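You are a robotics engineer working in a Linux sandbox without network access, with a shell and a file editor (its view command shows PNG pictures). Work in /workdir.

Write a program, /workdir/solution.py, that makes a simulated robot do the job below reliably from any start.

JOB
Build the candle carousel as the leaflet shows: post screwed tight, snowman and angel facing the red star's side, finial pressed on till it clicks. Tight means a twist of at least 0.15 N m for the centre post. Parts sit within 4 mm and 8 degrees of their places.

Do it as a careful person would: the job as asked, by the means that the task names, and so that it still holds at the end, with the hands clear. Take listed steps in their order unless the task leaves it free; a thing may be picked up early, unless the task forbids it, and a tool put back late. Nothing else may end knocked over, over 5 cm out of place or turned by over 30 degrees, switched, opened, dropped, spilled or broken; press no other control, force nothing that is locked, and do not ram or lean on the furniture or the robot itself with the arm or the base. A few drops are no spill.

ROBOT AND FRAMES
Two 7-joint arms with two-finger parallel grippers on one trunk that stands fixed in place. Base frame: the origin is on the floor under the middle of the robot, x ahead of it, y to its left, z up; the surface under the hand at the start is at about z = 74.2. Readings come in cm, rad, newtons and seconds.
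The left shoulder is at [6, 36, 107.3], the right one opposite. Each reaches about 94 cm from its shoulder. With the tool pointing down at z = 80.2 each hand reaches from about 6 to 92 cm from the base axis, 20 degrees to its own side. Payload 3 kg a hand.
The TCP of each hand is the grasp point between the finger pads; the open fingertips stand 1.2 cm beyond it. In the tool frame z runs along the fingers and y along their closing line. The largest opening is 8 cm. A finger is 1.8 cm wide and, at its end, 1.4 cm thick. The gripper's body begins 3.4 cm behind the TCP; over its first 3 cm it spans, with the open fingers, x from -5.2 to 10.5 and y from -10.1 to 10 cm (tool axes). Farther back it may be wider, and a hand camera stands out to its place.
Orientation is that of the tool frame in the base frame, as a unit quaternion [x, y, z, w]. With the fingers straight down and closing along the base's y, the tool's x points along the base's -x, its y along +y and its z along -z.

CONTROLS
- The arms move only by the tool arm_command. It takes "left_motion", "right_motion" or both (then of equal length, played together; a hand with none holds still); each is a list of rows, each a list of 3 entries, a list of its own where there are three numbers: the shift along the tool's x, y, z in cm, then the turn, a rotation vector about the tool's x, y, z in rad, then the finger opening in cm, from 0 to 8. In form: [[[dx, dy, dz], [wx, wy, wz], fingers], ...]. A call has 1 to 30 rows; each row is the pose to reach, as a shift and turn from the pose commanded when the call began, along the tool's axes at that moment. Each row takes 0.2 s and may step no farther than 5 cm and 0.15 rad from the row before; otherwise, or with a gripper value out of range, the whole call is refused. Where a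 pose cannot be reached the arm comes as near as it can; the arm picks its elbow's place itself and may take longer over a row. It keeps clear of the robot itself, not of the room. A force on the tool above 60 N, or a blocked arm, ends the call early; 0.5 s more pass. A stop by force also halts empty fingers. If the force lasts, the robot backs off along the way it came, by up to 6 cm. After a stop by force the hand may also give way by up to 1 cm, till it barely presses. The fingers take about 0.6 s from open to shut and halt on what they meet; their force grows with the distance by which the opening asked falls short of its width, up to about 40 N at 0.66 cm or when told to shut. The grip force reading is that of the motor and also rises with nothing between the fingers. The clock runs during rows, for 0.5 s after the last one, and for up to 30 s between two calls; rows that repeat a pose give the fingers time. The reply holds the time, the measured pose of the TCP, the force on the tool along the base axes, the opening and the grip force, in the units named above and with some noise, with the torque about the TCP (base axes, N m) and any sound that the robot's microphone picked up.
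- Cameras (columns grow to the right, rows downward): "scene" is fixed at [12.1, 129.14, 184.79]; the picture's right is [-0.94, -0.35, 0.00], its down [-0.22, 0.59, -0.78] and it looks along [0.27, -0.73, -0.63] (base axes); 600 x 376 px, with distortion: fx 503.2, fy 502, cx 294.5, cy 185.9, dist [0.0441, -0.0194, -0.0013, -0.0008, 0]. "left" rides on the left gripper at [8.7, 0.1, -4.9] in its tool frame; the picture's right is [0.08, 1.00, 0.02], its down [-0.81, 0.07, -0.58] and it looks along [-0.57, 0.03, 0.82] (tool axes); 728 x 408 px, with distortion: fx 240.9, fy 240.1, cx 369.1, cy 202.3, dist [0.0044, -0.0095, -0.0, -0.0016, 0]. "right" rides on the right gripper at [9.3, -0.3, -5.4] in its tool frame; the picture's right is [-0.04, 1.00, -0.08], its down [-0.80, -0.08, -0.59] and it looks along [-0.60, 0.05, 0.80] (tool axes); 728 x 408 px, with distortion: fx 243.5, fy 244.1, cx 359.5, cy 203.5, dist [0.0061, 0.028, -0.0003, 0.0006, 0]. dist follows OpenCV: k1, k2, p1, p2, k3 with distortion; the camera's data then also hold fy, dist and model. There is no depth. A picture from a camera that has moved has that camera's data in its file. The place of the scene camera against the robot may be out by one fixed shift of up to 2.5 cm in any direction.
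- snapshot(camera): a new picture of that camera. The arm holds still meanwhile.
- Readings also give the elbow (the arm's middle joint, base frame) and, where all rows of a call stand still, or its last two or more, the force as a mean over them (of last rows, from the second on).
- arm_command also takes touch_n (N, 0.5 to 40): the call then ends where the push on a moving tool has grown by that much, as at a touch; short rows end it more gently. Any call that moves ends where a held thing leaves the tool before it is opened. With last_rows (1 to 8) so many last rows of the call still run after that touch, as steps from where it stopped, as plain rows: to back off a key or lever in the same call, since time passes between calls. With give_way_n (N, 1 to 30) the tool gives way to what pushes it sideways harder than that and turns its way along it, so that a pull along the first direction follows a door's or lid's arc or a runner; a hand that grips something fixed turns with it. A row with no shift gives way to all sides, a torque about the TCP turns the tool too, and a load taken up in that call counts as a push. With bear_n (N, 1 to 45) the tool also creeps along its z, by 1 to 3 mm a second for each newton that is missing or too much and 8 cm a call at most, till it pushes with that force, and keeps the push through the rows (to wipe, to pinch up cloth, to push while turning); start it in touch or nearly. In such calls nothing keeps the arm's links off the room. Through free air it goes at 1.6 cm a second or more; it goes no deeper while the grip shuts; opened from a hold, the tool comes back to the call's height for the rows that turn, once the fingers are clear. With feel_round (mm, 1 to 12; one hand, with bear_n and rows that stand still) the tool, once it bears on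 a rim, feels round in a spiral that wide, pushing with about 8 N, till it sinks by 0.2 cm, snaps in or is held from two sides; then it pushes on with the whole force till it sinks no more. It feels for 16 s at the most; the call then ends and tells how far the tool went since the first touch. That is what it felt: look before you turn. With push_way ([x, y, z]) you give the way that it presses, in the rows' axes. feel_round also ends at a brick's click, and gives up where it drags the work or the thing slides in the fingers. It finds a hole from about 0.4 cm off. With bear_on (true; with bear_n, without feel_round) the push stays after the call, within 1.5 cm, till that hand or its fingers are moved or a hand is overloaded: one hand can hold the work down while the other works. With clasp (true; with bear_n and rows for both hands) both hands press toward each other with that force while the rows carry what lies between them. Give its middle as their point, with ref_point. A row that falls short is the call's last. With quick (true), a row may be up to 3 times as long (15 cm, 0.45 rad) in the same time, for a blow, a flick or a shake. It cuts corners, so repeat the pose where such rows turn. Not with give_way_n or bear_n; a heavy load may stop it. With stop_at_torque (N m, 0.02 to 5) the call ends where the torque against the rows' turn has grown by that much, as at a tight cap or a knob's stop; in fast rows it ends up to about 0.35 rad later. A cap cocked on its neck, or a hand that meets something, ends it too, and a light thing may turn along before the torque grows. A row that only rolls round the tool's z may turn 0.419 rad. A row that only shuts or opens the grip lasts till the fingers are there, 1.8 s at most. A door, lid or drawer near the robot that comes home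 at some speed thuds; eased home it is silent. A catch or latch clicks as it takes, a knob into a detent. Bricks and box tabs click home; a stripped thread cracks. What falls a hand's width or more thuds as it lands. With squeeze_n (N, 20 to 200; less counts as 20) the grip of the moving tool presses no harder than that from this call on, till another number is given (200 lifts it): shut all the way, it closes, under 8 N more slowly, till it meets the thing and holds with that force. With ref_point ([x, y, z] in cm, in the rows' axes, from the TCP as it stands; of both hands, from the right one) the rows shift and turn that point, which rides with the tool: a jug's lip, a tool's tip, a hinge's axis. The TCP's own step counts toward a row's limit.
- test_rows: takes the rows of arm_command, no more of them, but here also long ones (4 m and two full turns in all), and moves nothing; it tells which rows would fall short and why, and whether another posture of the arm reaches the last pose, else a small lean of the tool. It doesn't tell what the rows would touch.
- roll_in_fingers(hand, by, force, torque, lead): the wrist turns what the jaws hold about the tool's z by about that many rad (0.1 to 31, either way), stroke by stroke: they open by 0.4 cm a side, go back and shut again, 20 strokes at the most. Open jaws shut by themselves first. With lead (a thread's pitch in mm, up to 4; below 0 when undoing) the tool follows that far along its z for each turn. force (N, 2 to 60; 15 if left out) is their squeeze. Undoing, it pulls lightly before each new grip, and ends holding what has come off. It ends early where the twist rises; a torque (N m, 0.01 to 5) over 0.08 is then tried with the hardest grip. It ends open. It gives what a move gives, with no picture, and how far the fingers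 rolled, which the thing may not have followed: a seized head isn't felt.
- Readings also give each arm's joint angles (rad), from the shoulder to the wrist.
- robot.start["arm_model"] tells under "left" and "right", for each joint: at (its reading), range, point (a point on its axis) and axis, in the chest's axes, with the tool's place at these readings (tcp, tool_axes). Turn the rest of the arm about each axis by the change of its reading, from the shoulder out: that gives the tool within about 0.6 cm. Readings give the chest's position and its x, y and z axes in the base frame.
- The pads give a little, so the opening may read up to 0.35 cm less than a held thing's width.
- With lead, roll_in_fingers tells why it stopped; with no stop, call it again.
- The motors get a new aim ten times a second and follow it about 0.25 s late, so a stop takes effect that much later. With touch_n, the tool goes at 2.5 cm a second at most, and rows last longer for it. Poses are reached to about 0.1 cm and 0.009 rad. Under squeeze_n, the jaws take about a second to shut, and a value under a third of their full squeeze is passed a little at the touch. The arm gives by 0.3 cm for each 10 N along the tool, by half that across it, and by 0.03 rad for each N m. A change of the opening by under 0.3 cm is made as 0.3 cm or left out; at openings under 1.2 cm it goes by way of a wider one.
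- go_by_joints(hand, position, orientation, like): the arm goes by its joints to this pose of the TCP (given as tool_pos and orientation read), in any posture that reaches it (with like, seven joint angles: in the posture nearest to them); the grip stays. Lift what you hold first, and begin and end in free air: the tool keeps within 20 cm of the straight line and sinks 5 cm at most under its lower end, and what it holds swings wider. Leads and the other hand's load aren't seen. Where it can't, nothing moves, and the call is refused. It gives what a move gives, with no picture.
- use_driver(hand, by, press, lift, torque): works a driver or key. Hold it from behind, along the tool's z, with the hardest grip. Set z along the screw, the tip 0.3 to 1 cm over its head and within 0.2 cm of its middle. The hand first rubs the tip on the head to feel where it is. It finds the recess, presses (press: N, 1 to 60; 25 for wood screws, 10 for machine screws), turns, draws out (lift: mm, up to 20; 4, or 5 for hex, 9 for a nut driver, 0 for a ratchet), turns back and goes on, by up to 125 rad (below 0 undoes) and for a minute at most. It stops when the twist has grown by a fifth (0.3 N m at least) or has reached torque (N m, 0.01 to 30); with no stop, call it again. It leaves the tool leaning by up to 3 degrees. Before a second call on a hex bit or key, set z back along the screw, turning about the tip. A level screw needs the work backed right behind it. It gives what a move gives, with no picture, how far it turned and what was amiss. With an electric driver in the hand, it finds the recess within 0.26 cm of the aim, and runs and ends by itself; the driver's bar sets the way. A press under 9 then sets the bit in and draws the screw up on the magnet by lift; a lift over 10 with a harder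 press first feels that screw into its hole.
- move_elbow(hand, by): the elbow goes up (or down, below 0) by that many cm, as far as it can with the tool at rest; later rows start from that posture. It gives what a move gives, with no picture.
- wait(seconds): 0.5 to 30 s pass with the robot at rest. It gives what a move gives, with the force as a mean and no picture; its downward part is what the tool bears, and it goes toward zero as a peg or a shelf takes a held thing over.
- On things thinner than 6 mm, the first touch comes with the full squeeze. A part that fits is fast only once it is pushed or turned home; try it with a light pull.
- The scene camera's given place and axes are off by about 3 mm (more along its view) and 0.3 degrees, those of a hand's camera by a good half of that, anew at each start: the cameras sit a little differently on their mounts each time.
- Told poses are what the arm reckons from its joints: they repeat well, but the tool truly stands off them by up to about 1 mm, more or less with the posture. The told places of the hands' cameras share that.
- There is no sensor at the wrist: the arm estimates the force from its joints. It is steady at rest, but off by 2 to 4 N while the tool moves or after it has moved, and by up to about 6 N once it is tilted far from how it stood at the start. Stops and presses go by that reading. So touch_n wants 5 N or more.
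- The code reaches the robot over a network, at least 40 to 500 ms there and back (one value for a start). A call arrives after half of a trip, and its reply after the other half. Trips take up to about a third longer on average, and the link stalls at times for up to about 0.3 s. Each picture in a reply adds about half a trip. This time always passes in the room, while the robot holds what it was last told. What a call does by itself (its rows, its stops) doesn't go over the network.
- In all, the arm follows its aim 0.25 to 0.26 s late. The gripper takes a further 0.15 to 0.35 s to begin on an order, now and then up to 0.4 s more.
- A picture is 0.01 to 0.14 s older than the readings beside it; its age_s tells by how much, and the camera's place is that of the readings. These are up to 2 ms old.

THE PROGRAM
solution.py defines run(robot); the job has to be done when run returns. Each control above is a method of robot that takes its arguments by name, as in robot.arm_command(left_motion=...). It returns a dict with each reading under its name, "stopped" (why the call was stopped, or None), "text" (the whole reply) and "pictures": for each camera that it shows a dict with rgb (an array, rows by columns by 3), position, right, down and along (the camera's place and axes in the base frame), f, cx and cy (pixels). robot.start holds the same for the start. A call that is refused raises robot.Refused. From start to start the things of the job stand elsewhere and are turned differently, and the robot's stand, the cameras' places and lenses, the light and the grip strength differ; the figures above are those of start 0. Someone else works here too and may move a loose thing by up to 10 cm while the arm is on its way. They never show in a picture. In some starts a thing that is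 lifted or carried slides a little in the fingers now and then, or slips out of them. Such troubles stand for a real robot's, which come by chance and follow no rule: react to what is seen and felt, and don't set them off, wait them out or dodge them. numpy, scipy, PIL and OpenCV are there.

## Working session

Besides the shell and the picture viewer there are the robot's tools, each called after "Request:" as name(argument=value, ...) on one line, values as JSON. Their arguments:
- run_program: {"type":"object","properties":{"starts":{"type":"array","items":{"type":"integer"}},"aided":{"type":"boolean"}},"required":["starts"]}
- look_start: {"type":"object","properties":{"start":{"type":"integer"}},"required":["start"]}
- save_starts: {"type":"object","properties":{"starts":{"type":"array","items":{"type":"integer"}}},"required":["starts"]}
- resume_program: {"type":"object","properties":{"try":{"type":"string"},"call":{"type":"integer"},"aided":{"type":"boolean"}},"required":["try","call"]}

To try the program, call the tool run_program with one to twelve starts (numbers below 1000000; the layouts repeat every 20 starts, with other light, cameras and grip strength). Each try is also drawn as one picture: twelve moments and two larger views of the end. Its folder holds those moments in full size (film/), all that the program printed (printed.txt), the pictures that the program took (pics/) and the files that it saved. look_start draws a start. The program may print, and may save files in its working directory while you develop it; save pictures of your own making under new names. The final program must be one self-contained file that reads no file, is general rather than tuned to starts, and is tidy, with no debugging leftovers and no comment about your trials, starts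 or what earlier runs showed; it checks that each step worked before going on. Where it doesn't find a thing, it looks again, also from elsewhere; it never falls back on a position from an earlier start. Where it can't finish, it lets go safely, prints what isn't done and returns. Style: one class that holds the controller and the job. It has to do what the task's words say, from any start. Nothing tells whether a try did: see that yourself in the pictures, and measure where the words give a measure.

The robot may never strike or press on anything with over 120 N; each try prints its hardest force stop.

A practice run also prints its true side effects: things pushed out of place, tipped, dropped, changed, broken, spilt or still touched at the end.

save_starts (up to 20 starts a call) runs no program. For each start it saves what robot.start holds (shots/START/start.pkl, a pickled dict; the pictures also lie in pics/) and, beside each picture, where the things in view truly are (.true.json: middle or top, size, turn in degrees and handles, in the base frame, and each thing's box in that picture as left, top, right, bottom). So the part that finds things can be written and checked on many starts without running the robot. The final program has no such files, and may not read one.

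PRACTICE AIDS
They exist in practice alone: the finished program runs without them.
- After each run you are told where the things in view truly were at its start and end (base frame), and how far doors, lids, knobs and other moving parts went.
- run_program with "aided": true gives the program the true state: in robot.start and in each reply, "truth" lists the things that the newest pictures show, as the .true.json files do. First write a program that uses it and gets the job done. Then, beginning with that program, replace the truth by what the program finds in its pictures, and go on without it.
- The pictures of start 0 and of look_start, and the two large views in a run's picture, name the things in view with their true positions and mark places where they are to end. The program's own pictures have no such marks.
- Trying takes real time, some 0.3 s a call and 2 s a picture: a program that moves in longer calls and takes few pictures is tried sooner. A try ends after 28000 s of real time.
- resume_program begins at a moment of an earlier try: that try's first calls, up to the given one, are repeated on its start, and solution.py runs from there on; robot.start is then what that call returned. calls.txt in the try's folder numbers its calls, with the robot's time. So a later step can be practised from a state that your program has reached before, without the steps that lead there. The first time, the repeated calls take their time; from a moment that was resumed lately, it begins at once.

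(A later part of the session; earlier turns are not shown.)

```bash
cd /workdir && ls -la . src dev runs && wc -l src/* && cat src/00_head.py src/10_shapes.py
```

```text
.:
total 124
drwxr-xr-x  8 agent agent  4096 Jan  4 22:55 .
drwxr-xr-x 22 root  root   4096 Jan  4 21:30 ..
drwxr-xr-x  2 agent agent  4096 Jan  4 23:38 dev
drwxr-xr-x  2 agent agent  4096 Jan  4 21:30 pics
drwxr-xr-x 22 agent agent  4096 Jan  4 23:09 runs
drwxr-xr-x 42 agent agent  4096 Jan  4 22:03 shots
-rw-r--r--  1 agent agent 86709 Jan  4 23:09 solution.py
drwxr-xr-x  2 agent agent  4096 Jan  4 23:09 src
drwxr-xr-x  3 agent agent  4096 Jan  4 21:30 start0
-rw-r--r--  1 agent agent   474 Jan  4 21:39 summ.py

dev:
total 72
drwxr-xr-x 2 agent agent 4096 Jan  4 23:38 .
drwxr-xr-x 8 agent agent 4096 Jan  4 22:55 ..
-rw-r--r-- 1 agent agent  493 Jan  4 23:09 build.py
-rw-r--r-- 1 agent agent 1877 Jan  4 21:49 cam.py
-rw-r--r-- 1 agent agent  337 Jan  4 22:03 data.py
-rw-r--r-- 1 agent agent 2751 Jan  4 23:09 hooks.py
-rw-r--r-- 1 agent agent 2672 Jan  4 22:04 kin.py
-rw-r--r-- 1 agent agent 2141 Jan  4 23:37 labels.py
-rw-r--r-- 1 agent agent 1960 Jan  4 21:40 lib0.py
-rw-r--r-- 1 agent agent 3507 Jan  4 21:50 lib1.py
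-rw-r--r-- 1 agent agent 9024 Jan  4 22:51 lib2.py
-rw-r--r-- 1 agent agent  731 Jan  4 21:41 mont.py
-rw-r--r-- 1 agent agent  269 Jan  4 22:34 pr.sh
-rw-r--r-- 1 agent agent 3537 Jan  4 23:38 t.py
-rw-r--r-- 1 agent agent 1499 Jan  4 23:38 tclose.py
-rw-r--r-- 1 agent agent  738 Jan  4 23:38 tsurvey.py

runs:
total 88
drwxr-xr-x 22 agent agent 4096 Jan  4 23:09 .
drwxr-xr-x  8 agent agent 4096 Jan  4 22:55 ..
drwxr-xr-x  4 agent agent 4096 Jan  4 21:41 002_start0
drwxr-xr-x  4 agent agent 4096 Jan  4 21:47 003_start15
drwxr-xr-x  4 agent agent 4096 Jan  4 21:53 004_start15
drwxr-xr-x  4 agent agent 4096 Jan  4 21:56 005_start15
drwxr-xr-x  4 agent agent 4096 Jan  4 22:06 007_start15
drwxr-xr-x  4 agent agent 4096 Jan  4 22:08 008_start15
drwxr-xr-x  4 agent agent 4096 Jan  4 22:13 009_start15
drwxr-xr-x  4 agent agent 4096 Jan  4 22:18 010_start15
drwxr-xr-x  4 agent agent 4096 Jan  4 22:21 011_start20
drwxr-xr-x  4 agent agent 4096 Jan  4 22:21 011_start22
drwxr-xr-x  4 agent agent 4096 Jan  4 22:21 011_start25
drwxr-xr-x  4 agent agent 4096 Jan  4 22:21 011_start28
drwxr-xr-x  4 agent agent 4096 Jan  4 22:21 011_start33
drwxr-xr-x  4 agent agent 4096 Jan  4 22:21 011_start37
drwxr-xr-x  4 agent agent 4096 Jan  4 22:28 012_start15
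drwxr-xr-x  4 agent agent 4096 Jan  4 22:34 013_start15
drwxr-xr-x  4 agent agent 4096 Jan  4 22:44 014_start15
drwxr-xr-x  4 agent agent 4096 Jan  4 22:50 015_start15
drwxr-xr-x  4 agent agent 4096 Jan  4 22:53 016_start15
drwxr-xr-x  4 agent agent 4096 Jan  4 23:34 017_start15

src:
total 104
drwxr-xr-x 2 agent agent  4096 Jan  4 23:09 .
drwxr-xr-x 8 agent agent  4096 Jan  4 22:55 ..
-rw-r--r-- 1 agent agent   353 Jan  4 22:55 00_head.py
-rw-r--r-- 1 agent agent 10381 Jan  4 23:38 10_shapes.py
-rw-r--r-- 1 agent agent  8477 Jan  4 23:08 15_arm.py
-rw-r--r-- 1 agent agent 24331 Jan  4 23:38 20_vision.py
-rw-r--r-- 1 agent agent 41068 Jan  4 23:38 30_builder.py
   12 src/00_head.py
  215 src/10_shapes.py
  138 src/15_arm.py
  450 src/20_vision.py
  760 src/30_builder.py
 1575 total
"""Builds the candle carousel. Lengths are in cm; the parts' drawings are for a base 20 cm across."""
import itertools
from types import SimpleNamespace

import cv2
import numpy as np
from scipy import ndimage
from scipy.spatial.transform import Rotation

UP = np.array([0.0, 0.0, 1.0])
DOWN = np.diag([-1.0, 1.0, -1.0])
SIDE = {"left": 1, "right": -1}

# Turned bodies, foot first, piece by piece: colour and (height, radius) points.
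PROFILES = {
    "base": [("wood", [(0, 10), (0.65, 10)]), ("red", [(0.65, 10.02), (1.65, 10.02)]),
             ("wood", [(1.65, 10), (2.1, 10), (2.3, 9.8)]), ("brass", [(2.3, 1.3), (2.75, 1.3)]),
             ("brass", [(2.75, 0.38), (3.9, 0.38)])],
    "post": [("wood", [(0, 0.9), (9.4, 0.9)]), ("red", [(9.4, 0.9), (9.9, 1.3), (13.1, 1.3), (13.6, 0.9)]),
             ("brass", [(13.6, 0.9), (14.9, 0.9)]), ("brass", [(14.9, 0.25), (19, 0.25)])],
    "tree": [("green", [(0, 1.35), (1.1, 1.35)]), ("green", [(1.1, 1.6), (2.4, 1.6), (3.4, 1.0)]),
             ("green", [(3.45, 1.27), (4.3, 1.27), (5.3, 0.6)]), ("green", [(5.35, 0.85), (7, 0.05)])],
    "angel": [("blue", [(0, 1.3), (1.5, 1.3), (2.7, 1.25), (3.8, 1.0), (4.5, 0.65)]),
              ("wood", [(4.5, 0.6), (5.0, 0.9), (5.6, 0.9), (5.9, 0.7)]), ("brass", [(5.9, 0.75), (6.2, 0.75)])],
    "snowman": [("white", [(0, 1.3), (1, 1.3), (1.8, 1.55), (2.7, 1.55), (3.5, 0.9)]),
                ("red", [(3.5, 0.9), (3.85, 0.9)]), ("white", [(3.85, 0.8), (4.2, 1.05), (5.1, 1.05), (5.4, 0.8)]),
                ("black", [(5.4, 1.13), (5.6, 1.13)]), ("black", [(5.6, 0.73), (6.6, 0.73)])],
    "candle": [("red", [(0, 0.7), (6.4, 0.7), (7, 0.25)])],
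    "fan": [("wood", [(0, 1.6), (0.9, 1.6)]), ("red", [(0.9, 1.05), (2.8, 1.05)])],
    "finial": [("brass", [(0, 0.8), (1.3, 0.8)]), ("brass", [(1.3, 0.85), (1.6, 1.03), (1.9, 1.03), (3.4, 0.05)])],
}
DECK = 2.3
PEGS = {"tree": (0, 5.2), "angel": (4.85, -1.05), "snowman": (-4.85, -1.05)}
PEG_TOP, STUD_TOP, CUP_TOP, BOSS_TOP = 3.5, 3.9, 3.8, 2.75
CUPS = [(5.75, 5.75), (-5.75, 5.75), (-5.75, -5.75), (5.75, -5.75)]
STAR = (0, -7.0)
WING = [(0, 4.1), (1.9, 4.9), (1.4, 2.6), (0.6, 2.6)]
WING_Y = 1.0
FACE = [(0, -1.15, 4.6), (0, -1.25, 4.6), (0, -1.35, 4.6), (0, -1.58, 2.05), (0, -1.57, 2.75), (0.35, -1.02, 4.9), (-0.35, -1.02, 4.9)]
COLOURS = ["red", "green", "blue", "white", "black", "brass", "wood", "board"]
# First guesses for board, deck and table: log brightness against the table, log red over green, log yellow over blue.
PALETTE = np.array([(-0.5, 0.04, 0.09), (-0.1, 0.3, 0.62), (0, 0.26, 0.46)])
# The colour by which a part is first spotted, and its height on the part.
KEYS = {"post": ("red", 11.5), "tree": ("green", 2.8), "angel": ("blue", 2.0), "snowman": ("black", 5.9),
        "candle": ("red", 3.4), "fan": ("red", 1.9), "finial": ("brass", 1.4)}
# How much of its paint a good picture shows of a part whose colours are hard to tell from the room's.
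FULL_PAINT = {"angel": 0.3, "snowman": 0.25}


def unit(v):
    return v / np.maximum(np.linalg.norm(v, axis=-1, keepdims=True), 1e-9)


def turn(vector):
    return Rotation.from_rotvec(vector).as_matrix()


def spun(angle):
    return turn(np.multiply.outer(angle, UP))


def wrapped(angle):
    return (angle + np.pi) % (2 * np.pi) - np.pi


def heading(v):
    return np.arctan2(v[..., 1], v[..., 0])


def swing(a, b):
    """The shortest rotation that takes direction a to direction b."""
    normal = np.cross(a, b)
    return turn(unit(normal) * np.arctan2(np.linalg.norm(normal, axis=-1), np.sum(a * b, -1))[..., None])


def rays(count, shift=0.0):
    a = (np.arange(count) + shift) * 2 * np.pi / count
    return np.stack([np.cos(a), np.sin(a), 0 * a], 1)


def lathe(colour, profile, around=24, step=0.25):
    """Skin samples of a turned piece, as rows of place, normal and colour."""
    rows = []
    for (z0, r0), (z1, r1) in zip(profile, profile[1:]):
        length = np.hypot(z1 - z0, r1 - r0)
        count = max(1, round(length / step))
        for f in (np.arange(count) + 0.5) / count:
            out = rays(around, 0.618 * len(rows))
            place = out * (r0 + f * (r1 - r0)) + UP * (z0 + f * (z1 - z0))
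            normal = (out * (z1 - z0) - UP * (r1 - r0)) / length
            rows.append(np.c_[place, normal, np.full(around, COLOURS.index(colour))])
    return np.vstack(rows)


def patch(colour, places, normal):
    return np.array([[*place, *normal, COLOURS.index(colour)] for place in places], float)


def ring(colour, z, r):
    """Samples of a round edge, as rows of place, tangent and the colour that ends there."""
    out = rays(int(22 * r ** 0.7))
    return np.c_[out * r + UP * z, np.cross(UP, out), np.full(len(out), COLOURS.index(colour))]


def seam(colour, corners, step=0.2):
    rows = []
    for a, b in zip(np.array(corners, float), np.array(corners, float)[1:]):
        count = max(2, round(np.linalg.norm(b - a) / step))
        rows += [np.r_[a + (b - a) * k / count, unit(b - a), COLOURS.index(colour)] for k in range(1, count)]
    return np.array(rows)


def put(rows, place, rot=np.eye(3)):
    return np.c_[rows[:, :3] @ rot.T + place, rows[:, 3:6] @ rot.T, rows[:, 6:]]


def drawing(kind):
    """A part's model: the skin and edges of its turned body, and those of the marks that tell its facing."""
    pieces = PROFILES[kind]
    around, step = {"base": (48, 0.5), "post": (28, 0.4)}.get(kind, (28, 0.2))
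    skin = [lathe(colour, points, around, step) for colour, points in pieces]
    ends = {p: colour for colour, points in sorted(pieces, key=lambda piece: -COLOURS.index(piece[0]))
            for p in (points[0], points[-1])}
    edges = [ring(colour, z, r) for (z, r), colour in ends.items() if r > 0.2]
    marks, lines = [np.zeros((0, 7))], [np.zeros((0, 7))]
    if kind == "base":
        for name, peg in PEGS.items():
            marks.append(patch(PROFILES[name][0][0], np.r_[rays(8) * 0.9, rays(12) * 1.25] + (*peg, DECK), UP))
            lines.append(put(ring(PROFILES[name][0][0], DECK, 1.6), (*peg, 0)))
        for cup in CUPS:
            lines += [put(ring("brass", z, r), (*cup, 0)) for z, r in ((CUP_TOP, 1.17), (DECK, 1.17))]
            marks.append(put(lathe("brass", [(DECK, 1.17), (CUP_TOP, 1.17)], step=0.4), (*cup, 0)))
        star = rays(10, 2.5) * np.tile([1.6, 0.66], 5)[:, None]
        marks.append(patch("red", np.r_[star * 0.3, star * 0.6] + (*STAR, DECK), UP))
        lines.append(seam("red", np.r_[star, star[:1]] + (*STAR, DECK), 0.3))
    if kind == "angel":
        for sign, face in itertools.product((1, -1), (1, -1)):
            spots = [(0.3, 3.3), (0.4, 3.9), (0.8, 3.0), (0.8, 3.6), (0.9, 4.2), (1.2, 2.9), (1.3, 3.5), (1.4, 4.0), (1.6, 4.5)]
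            marks.append(patch("brass", [(sign * x, WING_Y + 0.1 * face, z) for x, z in spots], (0, face, 0)))
        lines += [seam("brass", [(sign * x, WING_Y, z) for x, z in WING]) for sign in (1, -1)]
    if kind == "snowman":
        marks.append(put(lathe("red", [(1.05, 0.17), (1.55, 0.02)], 12, 0.08), UP * 4.6, turn([np.pi / 2, 0, 0])))
    z, r = np.array([p for _, points in pieces for p in points], float).T
    plain = COLOURS.index("brass" if kind == "base" else "wood")
    painted = [rows for rows in (marks[1:] if kind == "base" else skin) if rows[0, 6] != plain]
    paint = [rows[(np.arange(90 // len(painted)) * 0.618 % 1 * len(rows)).astype(int)] for rows in painted]
    return SimpleNamespace(paint=np.vstack(paint), skin=np.vstack(skin), edges=np.vstack(edges), marks=np.vstack(marks),
                           lines=np.vstack(lines), z=z + 1e-6 * np.arange(len(z)), r=r, height=z[-1])


MODELS = {kind: drawing(kind) for kind in PROFILES}


def thing_at(kind, foot, rot, scale, faced=False):
    """A part in the room; faced says that its turn about its own axis is known."""
    return SimpleNamespace(kind=kind, foot=np.array(foot, float), rot=rot, scale=scale, faced=faced or kind == "base")


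def on(thing, points):
    return np.asarray(points, float) * thing.scale @ thing.rot.T + thing.foot


def balls_of(thing, step=0.7):
    """Balls (x, y, z, radius) that fill a part."""
    model = MODELS[thing.kind]
    z = np.linspace(0.5, model.height - 0.4, round(model.height / step))
    rows = np.c_[np.outer(z, UP), np.interp(z, model.z, model.r)]
    if thing.kind == "base":
        rows = np.array([(*cup, CUP_TOP - 0.7, 1.35) for cup in CUPS] + [(0, 0, BOSS_TOP - 0.6, 1.4)]
                        + [(*peg, PEG_TOP - 0.3, 0.4) for peg in PEGS.values()] + [(0, 0, STUD_TOP - 0.3, 0.45)])
    if thing.kind == "fan":
        blades = np.vstack([rays(round(5 * r)) * r for r in (7.3, 6.0, 4.6, 3.0)]) + 0.6 * UP
        rows = np.r_[rows, np.c_[blades, np.full(len(blades), 0.95)]]
    if thing.kind == "angel":
        tips = np.array([(x * sign, WING_Y, z) for x, z in ((1.5, 4.4), (1.1, 3.2)) for sign in (1, -1)])
        rows = np.r_[rows, np.c_[tips, np.full(4, 0.65)] if thing.faced else [(0, 0, 4.3, 2.1)]]
    return np.c_[on(thing, rows[:, :3]), rows[:, 3] * thing.scale]


def bulk_of(thing):
    """Balls for all that a carried thing may touch with; the base's plate is otherwise part of the ground."""
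    plate = np.r_[rays(36) * 8.9, rays(18) * 5.5, rays(6) * 2] + DECK / 2 * UP
    extra = np.c_[on(thing, plate), np.full(len(plate), 1.2 * thing.scale)]
    return np.r_[balls_of(thing), extra[:len(plate) * (thing.kind == "base")]]


def all_balls(things):
    return np.vstack([np.zeros((0, 4))] + [balls_of(thing) for thing in things])


def screens(things):
    """Balls for what these things hide from a camera."""
    return all_balls([thing for thing in things if thing.kind != "base"])


def ball_gaps(points, balls):
    return (np.linalg.norm(points[..., None, :] - balls[:, :3], axis=-1) - balls[:, 3]).min(-1, initial=99)


def middle_of(thing):
    return on(thing, UP * MODELS[thing.kind].height / 2)


def stands(thing):
    return thing.rot[2, 2] > 0.95


def moved(thing, place, rot):
    return thing_at(thing.kind, rot @ thing.foot + place, rot @ thing.rot, thing.scale, thing.faced)


def levelled(thing):
    """The same pose of a round part, with its y axis level."""
    axis = thing.rot[:, 2]
    rot = spun(heading(axis)) @ turn([0, np.arccos(axis[2].clip(-1, 1)), 0])
    return SimpleNamespace(**{**vars(thing), "rot": rot})


def resting(kind, spot, rot, scale, faced):
    """A part in this attitude, with its lowest point level with the spot and its middle above it."""
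    thing = thing_at(kind, (0, 0, 0), rot, scale, faced)
    lowest = on(thing, np.r_[MODELS[kind].skin, MODELS[kind].edges][:, :3])[:, 2].min()
    return moved(thing, spot - (*middle_of(thing)[:2], lowest), np.eye(3))


def apart(a, b):
    return np.linalg.norm(middle_of(a) - middle_of(b))
```

```bash
cd /workdir && cat src/15_arm.py
```

```text
def hand_boxes(opening, lens):
    """The hand as boxes in the tool frame (low corner, high corner); the first six are the fingers."""
    w, (x, y, z) = opening / 2, lens
    finger = [((-0.9, w, -0.6), (0.9, w + 1.45, 1.2)), ((-1.0, w + 0.25, -1.8), (1.0, w + 2.1, -0.6)),
              ((-1.05, w + 0.6, -3.4), (1.05, w + 2.7, -1.8))]
    mirrored = [((a[0], -b[1], a[2]), (b[0], -a[1], b[2])) for a, b in finger]
    body = [((-2.3, -10.3, -7), (2.3, 10.3, -3.4)), ((-3.2, -10.3, -11), (3.2, 10.3, -7)),
            ((-5.3, -1.9, -8.3), (0, 1.9, -4.2)), ((x - 1.7, y - 1.9, z - 3.3), (x + 2.5, y + 1.9, z + 0.8)),
            ((2, -1.3, -10.4), (x, 1.3, -6)), ((-4.6, -9.6, -16), (4.6, 9.6, -10.7))]
    return np.array(finger + mirrored + body)


def box_points(boxes, counts=(2, 2, 2)):
    shares = np.array(list(itertools.product(*(np.linspace(0, 1, count) for count in counts))))
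    return boxes[:, :1] + (boxes[:, 1:] - boxes[:, :1]) * shares


def box_gaps(points, boxes):
    """The distance from each point to the nearest box, below zero inside."""
    best = np.full(points.shape[:-1], np.inf, np.float32)
    xyz = np.ascontiguousarray(np.moveaxis(points, -1, 0), np.float32)
    for low, high in boxes.astype(np.float32):
        x, y, z = (np.abs(xyz[k] - (low[k] + high[k]) / 2) - (high[k] - low[k]) / 2 for k in range(3))
        outside = np.sqrt(np.maximum(x, 0) ** 2 + np.maximum(y, 0) ** 2 + np.maximum(z, 0) ** 2)
        best = np.minimum(best, outside + np.minimum(np.maximum(np.maximum(x, y), z), 0))
    return best


def new_arm(start, hand):
    model, chest, origin = start["arm_model"][hand], np.array(start["chest axes"]), np.array(start["chest position"])
    return SimpleNamespace(side=SIDE[hand], at=np.array(model["at"]), limits=np.array(model["range"]).T,
                           points=model["point"] @ chest + origin, axes=unit(model["axis"] @ chest),
                           tcp=model["tcp"] @ chest + origin, rot=(model["tool_axes"] @ chest).T)


def forward(arm, angles):
    """For rows of joint angles: the tool's places and rotations, and the joints' places and axes."""
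    rot, shift = np.tile(np.eye(3), (len(angles), 1, 1)), np.zeros((len(angles), 3))
    points, axes = [], []
    for point, axis, change in zip(arm.points, arm.axes, (angles - arm.at).T):
        points.append(rot @ point + shift)
        axes.append(rot @ axis)
        rot = rot @ turn(np.outer(change, axis))
        shift = points[-1] - rot @ point
    return rot @ arm.tcp + shift, rot @ arm.rot, np.stack(points, 1), np.stack(axes, 1)


def postures(arm, places, rots):
    """Elbow-up joint angles for these tool poses, and their room to the joint limits (below zero: out of reach)."""
    azimuth = heading(places - 20.7 * rots[:, :, 2] - arm.points[0])
    twist = np.arctan2(-rots[:, 1, 0] - rots[:, 0, 1], rots[:, 1, 1] - rots[:, 0, 0])
    angles = np.tile([0, 0.2, 0, 2.0, 0, 0.9, 0], (len(places), 1))
    angles[:, 0] = -arm.side * azimuth
    angles[:, 6] = wrapped(arm.side * (twist - azimuth) + np.pi / 4) - np.pi / 4
    low, high = arm.limits
    for remaining in range(40, 0, -1):
        place, rot, points, axes = forward(arm, angles)
        slope = np.concatenate([np.cross(axes, place[:, None] - points) / 30, axes], 2)
        error = np.c_[(places - place) / 30, Rotation.from_matrix(rots @ rot.transpose(0, 2, 1)).as_rotvec()]
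        wish = 0.8 * ((low + 0.5 - angles).clip(0) - (angles - high + 0.5).clip(0)) - angles * [0, 0, 0.25, 0, 0.03, 0, 0]
        wish *= remaining > 6
        rest = error - np.einsum("nj,njk->nk", wish, slope)
        step = wish + (slope @ np.linalg.solve(slope.transpose(0, 2, 1) @ slope + 1e-3 * np.eye(6), rest[..., None]))[..., 0]
        angles = angles + step / np.maximum(1, np.abs(step).max(1, keepdims=True) / 0.3)
        angles[:, 3] = angles[:, 3].clip(0.6)
    room = np.minimum(angles - low, high - angles).min(1)
    return angles, np.where(np.linalg.norm(error, axis=1) < 0.003, room, -1)


def link_balls(arm, angles):
    """Balls (x, y, z, radius) round the wrist, forearm and elbow, for rows of joint angles."""
    place, rot, points, axes = forward(arm, angles)
    wrist, elbow, back = points[:, 5], points[:, 3], -rot[:, :, 2]
    forearm, sideways = axes[:, 4] * arm.side, axes[:, 5]
    balls = [(place + 19 * back, 5.2), (place + 24 * back, 5.2), ((wrist + points[:, 6]) / 2, 6), (wrist, 6.3)]
    balls += [(wrist + along * forearm + aside * sideways, 6) for along in (0, 7, 14) for aside in (-6, 6)]
    balls += [(wrist + 21 * forearm, 7.5), (wrist + 29 * forearm, 7.5), (elbow, 11)]
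    return np.stack([np.c_[centre, np.full(len(angles), radius)] for centre, radius in balls], 1)


def hand_gaps(places, rots, openings, lens, balls, ground):
    """For rows of tool poses: how far the fingers, and the rest of the hand, keep from the balls and the ground."""
    boxes, half = hand_boxes(0, lens), np.broadcast_to(openings, len(places))[:, None] / 2
    near = (balls[:, :3] > places.min(0) - 24).all(1) & (balls[:, :3] < places.max(0) + 24).all(1)
    local, radii = (balls[near, :3] - places[:, None]) @ rots, balls[near, 3]
    body = (box_gaps(local, boxes[6:]) - radii).min(1, initial=9)
    local[..., 1] = np.abs(local[..., 1]) - half
    fingers = (box_gaps(local, boxes[:3]) - radii).min(1, initial=9)

    def height(points):
        points = points @ rots.transpose(0, 2, 1) + places[:, None]
        return (points[..., 2] - ground(points)).min(1)

    tips = box_points(boxes[:6], (3, 3, 2)).reshape(-1, 3)
    tips = tips + half[..., None] * np.sign(tips[:, 1:2] + np.repeat([1e-6, -1e-6], len(tips) // 2)[:, None]) * (0, 1, 0)
    return np.minimum(fingers, height(tips)), np.minimum(body, height(box_points(boxes[6:], (2, 6, 2)).reshape(-1, 3)))


def link_gaps(arm, angles, balls, ground):
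    """For rows of joint angles: how far the arm keeps from the balls and the ground."""
    gaps = [np.minimum(ball_gaps(link[:, :3], balls), link[:, 2] - ground(link[:, :3])) - link[:, 3]
            for link in link_balls(arm, angles).transpose(1, 0, 2)]
    return np.min(gaps, 0)


# Where a part can be held, as (height, radius); the best place first.
GRIPS = {"base": [(3.6, 0.38)], "post": [(17.0, 0.25), (11.5, 1.3), (7.5, 0.9)], "tree": [(3.9, 1.27), (1.75, 1.6)],
         "angel": [(2.1, 1.28), (1.3, 1.3), (5.3, 0.9)], "snowman": [(2.25, 1.55), (6.2, 0.73), (4.5, 1.05)],
         "candle": [(4.2, 0.7), (5.4, 0.7), (2.8, 0.7)], "fan": [(2.3, 1.05)], "finial": [(1.75, 1.03)]}
# Where on the pads that place may lie, in the tool frame.
PAD_SPOTS = np.array([(0, 0, 0), (0, 0, 0.65), (0.45, 0, 0.5), (-0.45, 0, 0.5), (0.5, 0, 0.8), (-0.5, 0, 0.8)])
LEANS = np.radians([0] + [sign * lean for lean in (15, 25, 35, 42, 50, 60, 70, 80, 90, 105, 125) for sign in (1, -1)])
SPINS = spun(np.radians(np.arange(0, 360, 15)))


def holds_of(kind, scale, lens):
    """All ways to hold a part, as tool poses in its frame, by place, by lean from its axis and by spin about it."""
    model, part = MODELS[kind], thing_at(kind, (0, 0, 0), np.eye(3), scale, True)
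    points = np.r_[model.skin[::3], model.edges, model.marks, model.lines][:, :3] * scale
    if kind == "fan":
        points = np.r_[points, [ball[:3] + ball[3] * UP for ball in balls_of(part) if ball[:2].any()]]
    rots = SPINS @ turn(np.outer(LEANS, (0, -1, 0)))[:, None] @ DOWN
    ways = list(itertools.product(enumerate(GRIPS[kind]), PAD_SPOTS))
    shape, spins = (len(ways), *rots.shape[:2]), slice(None if kind in ("angel", "snowman") else 1)
    holds = SimpleNamespace(rots=rots, places=np.zeros((*shape, 3)), width=np.zeros(shape), opening=np.zeros(shape),
                            merit=np.zeros(shape))
    for k, ((rank, (height, radius)), spot) in enumerate(ways):
        holds.places[k], holds.width[k] = height * scale * UP - rots @ spot, 2 * radius * scale
        local = (points - holds.places[k, :, spins, None]) @ rots[:, spins]
        boxes = hand_boxes(2 * radius * scale, lens)
        between = (np.abs(local[..., 0]) < 1.25) & (local[..., 2] < 1.3)
        holds.opening[k] = 2 * (np.abs(local[..., 1]) * between).max(-1).clip(radius * scale) + 1.2
        fits = (box_gaps(local, boxes[:6] + [(-0.1, 0, 0), (0.1, 0, 0.1)]).min(-1) > -0.06) & (box_gaps(local, boxes[6:]).min(-1) > 0.3)
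        merit = -0.3 * rank - 0.4 * np.linalg.norm(spot) ** 2 - 0.3 * np.abs(LEANS)[:, None]
        holds.merit[k] = np.where(fits, merit, -np.inf)
    return holds
```

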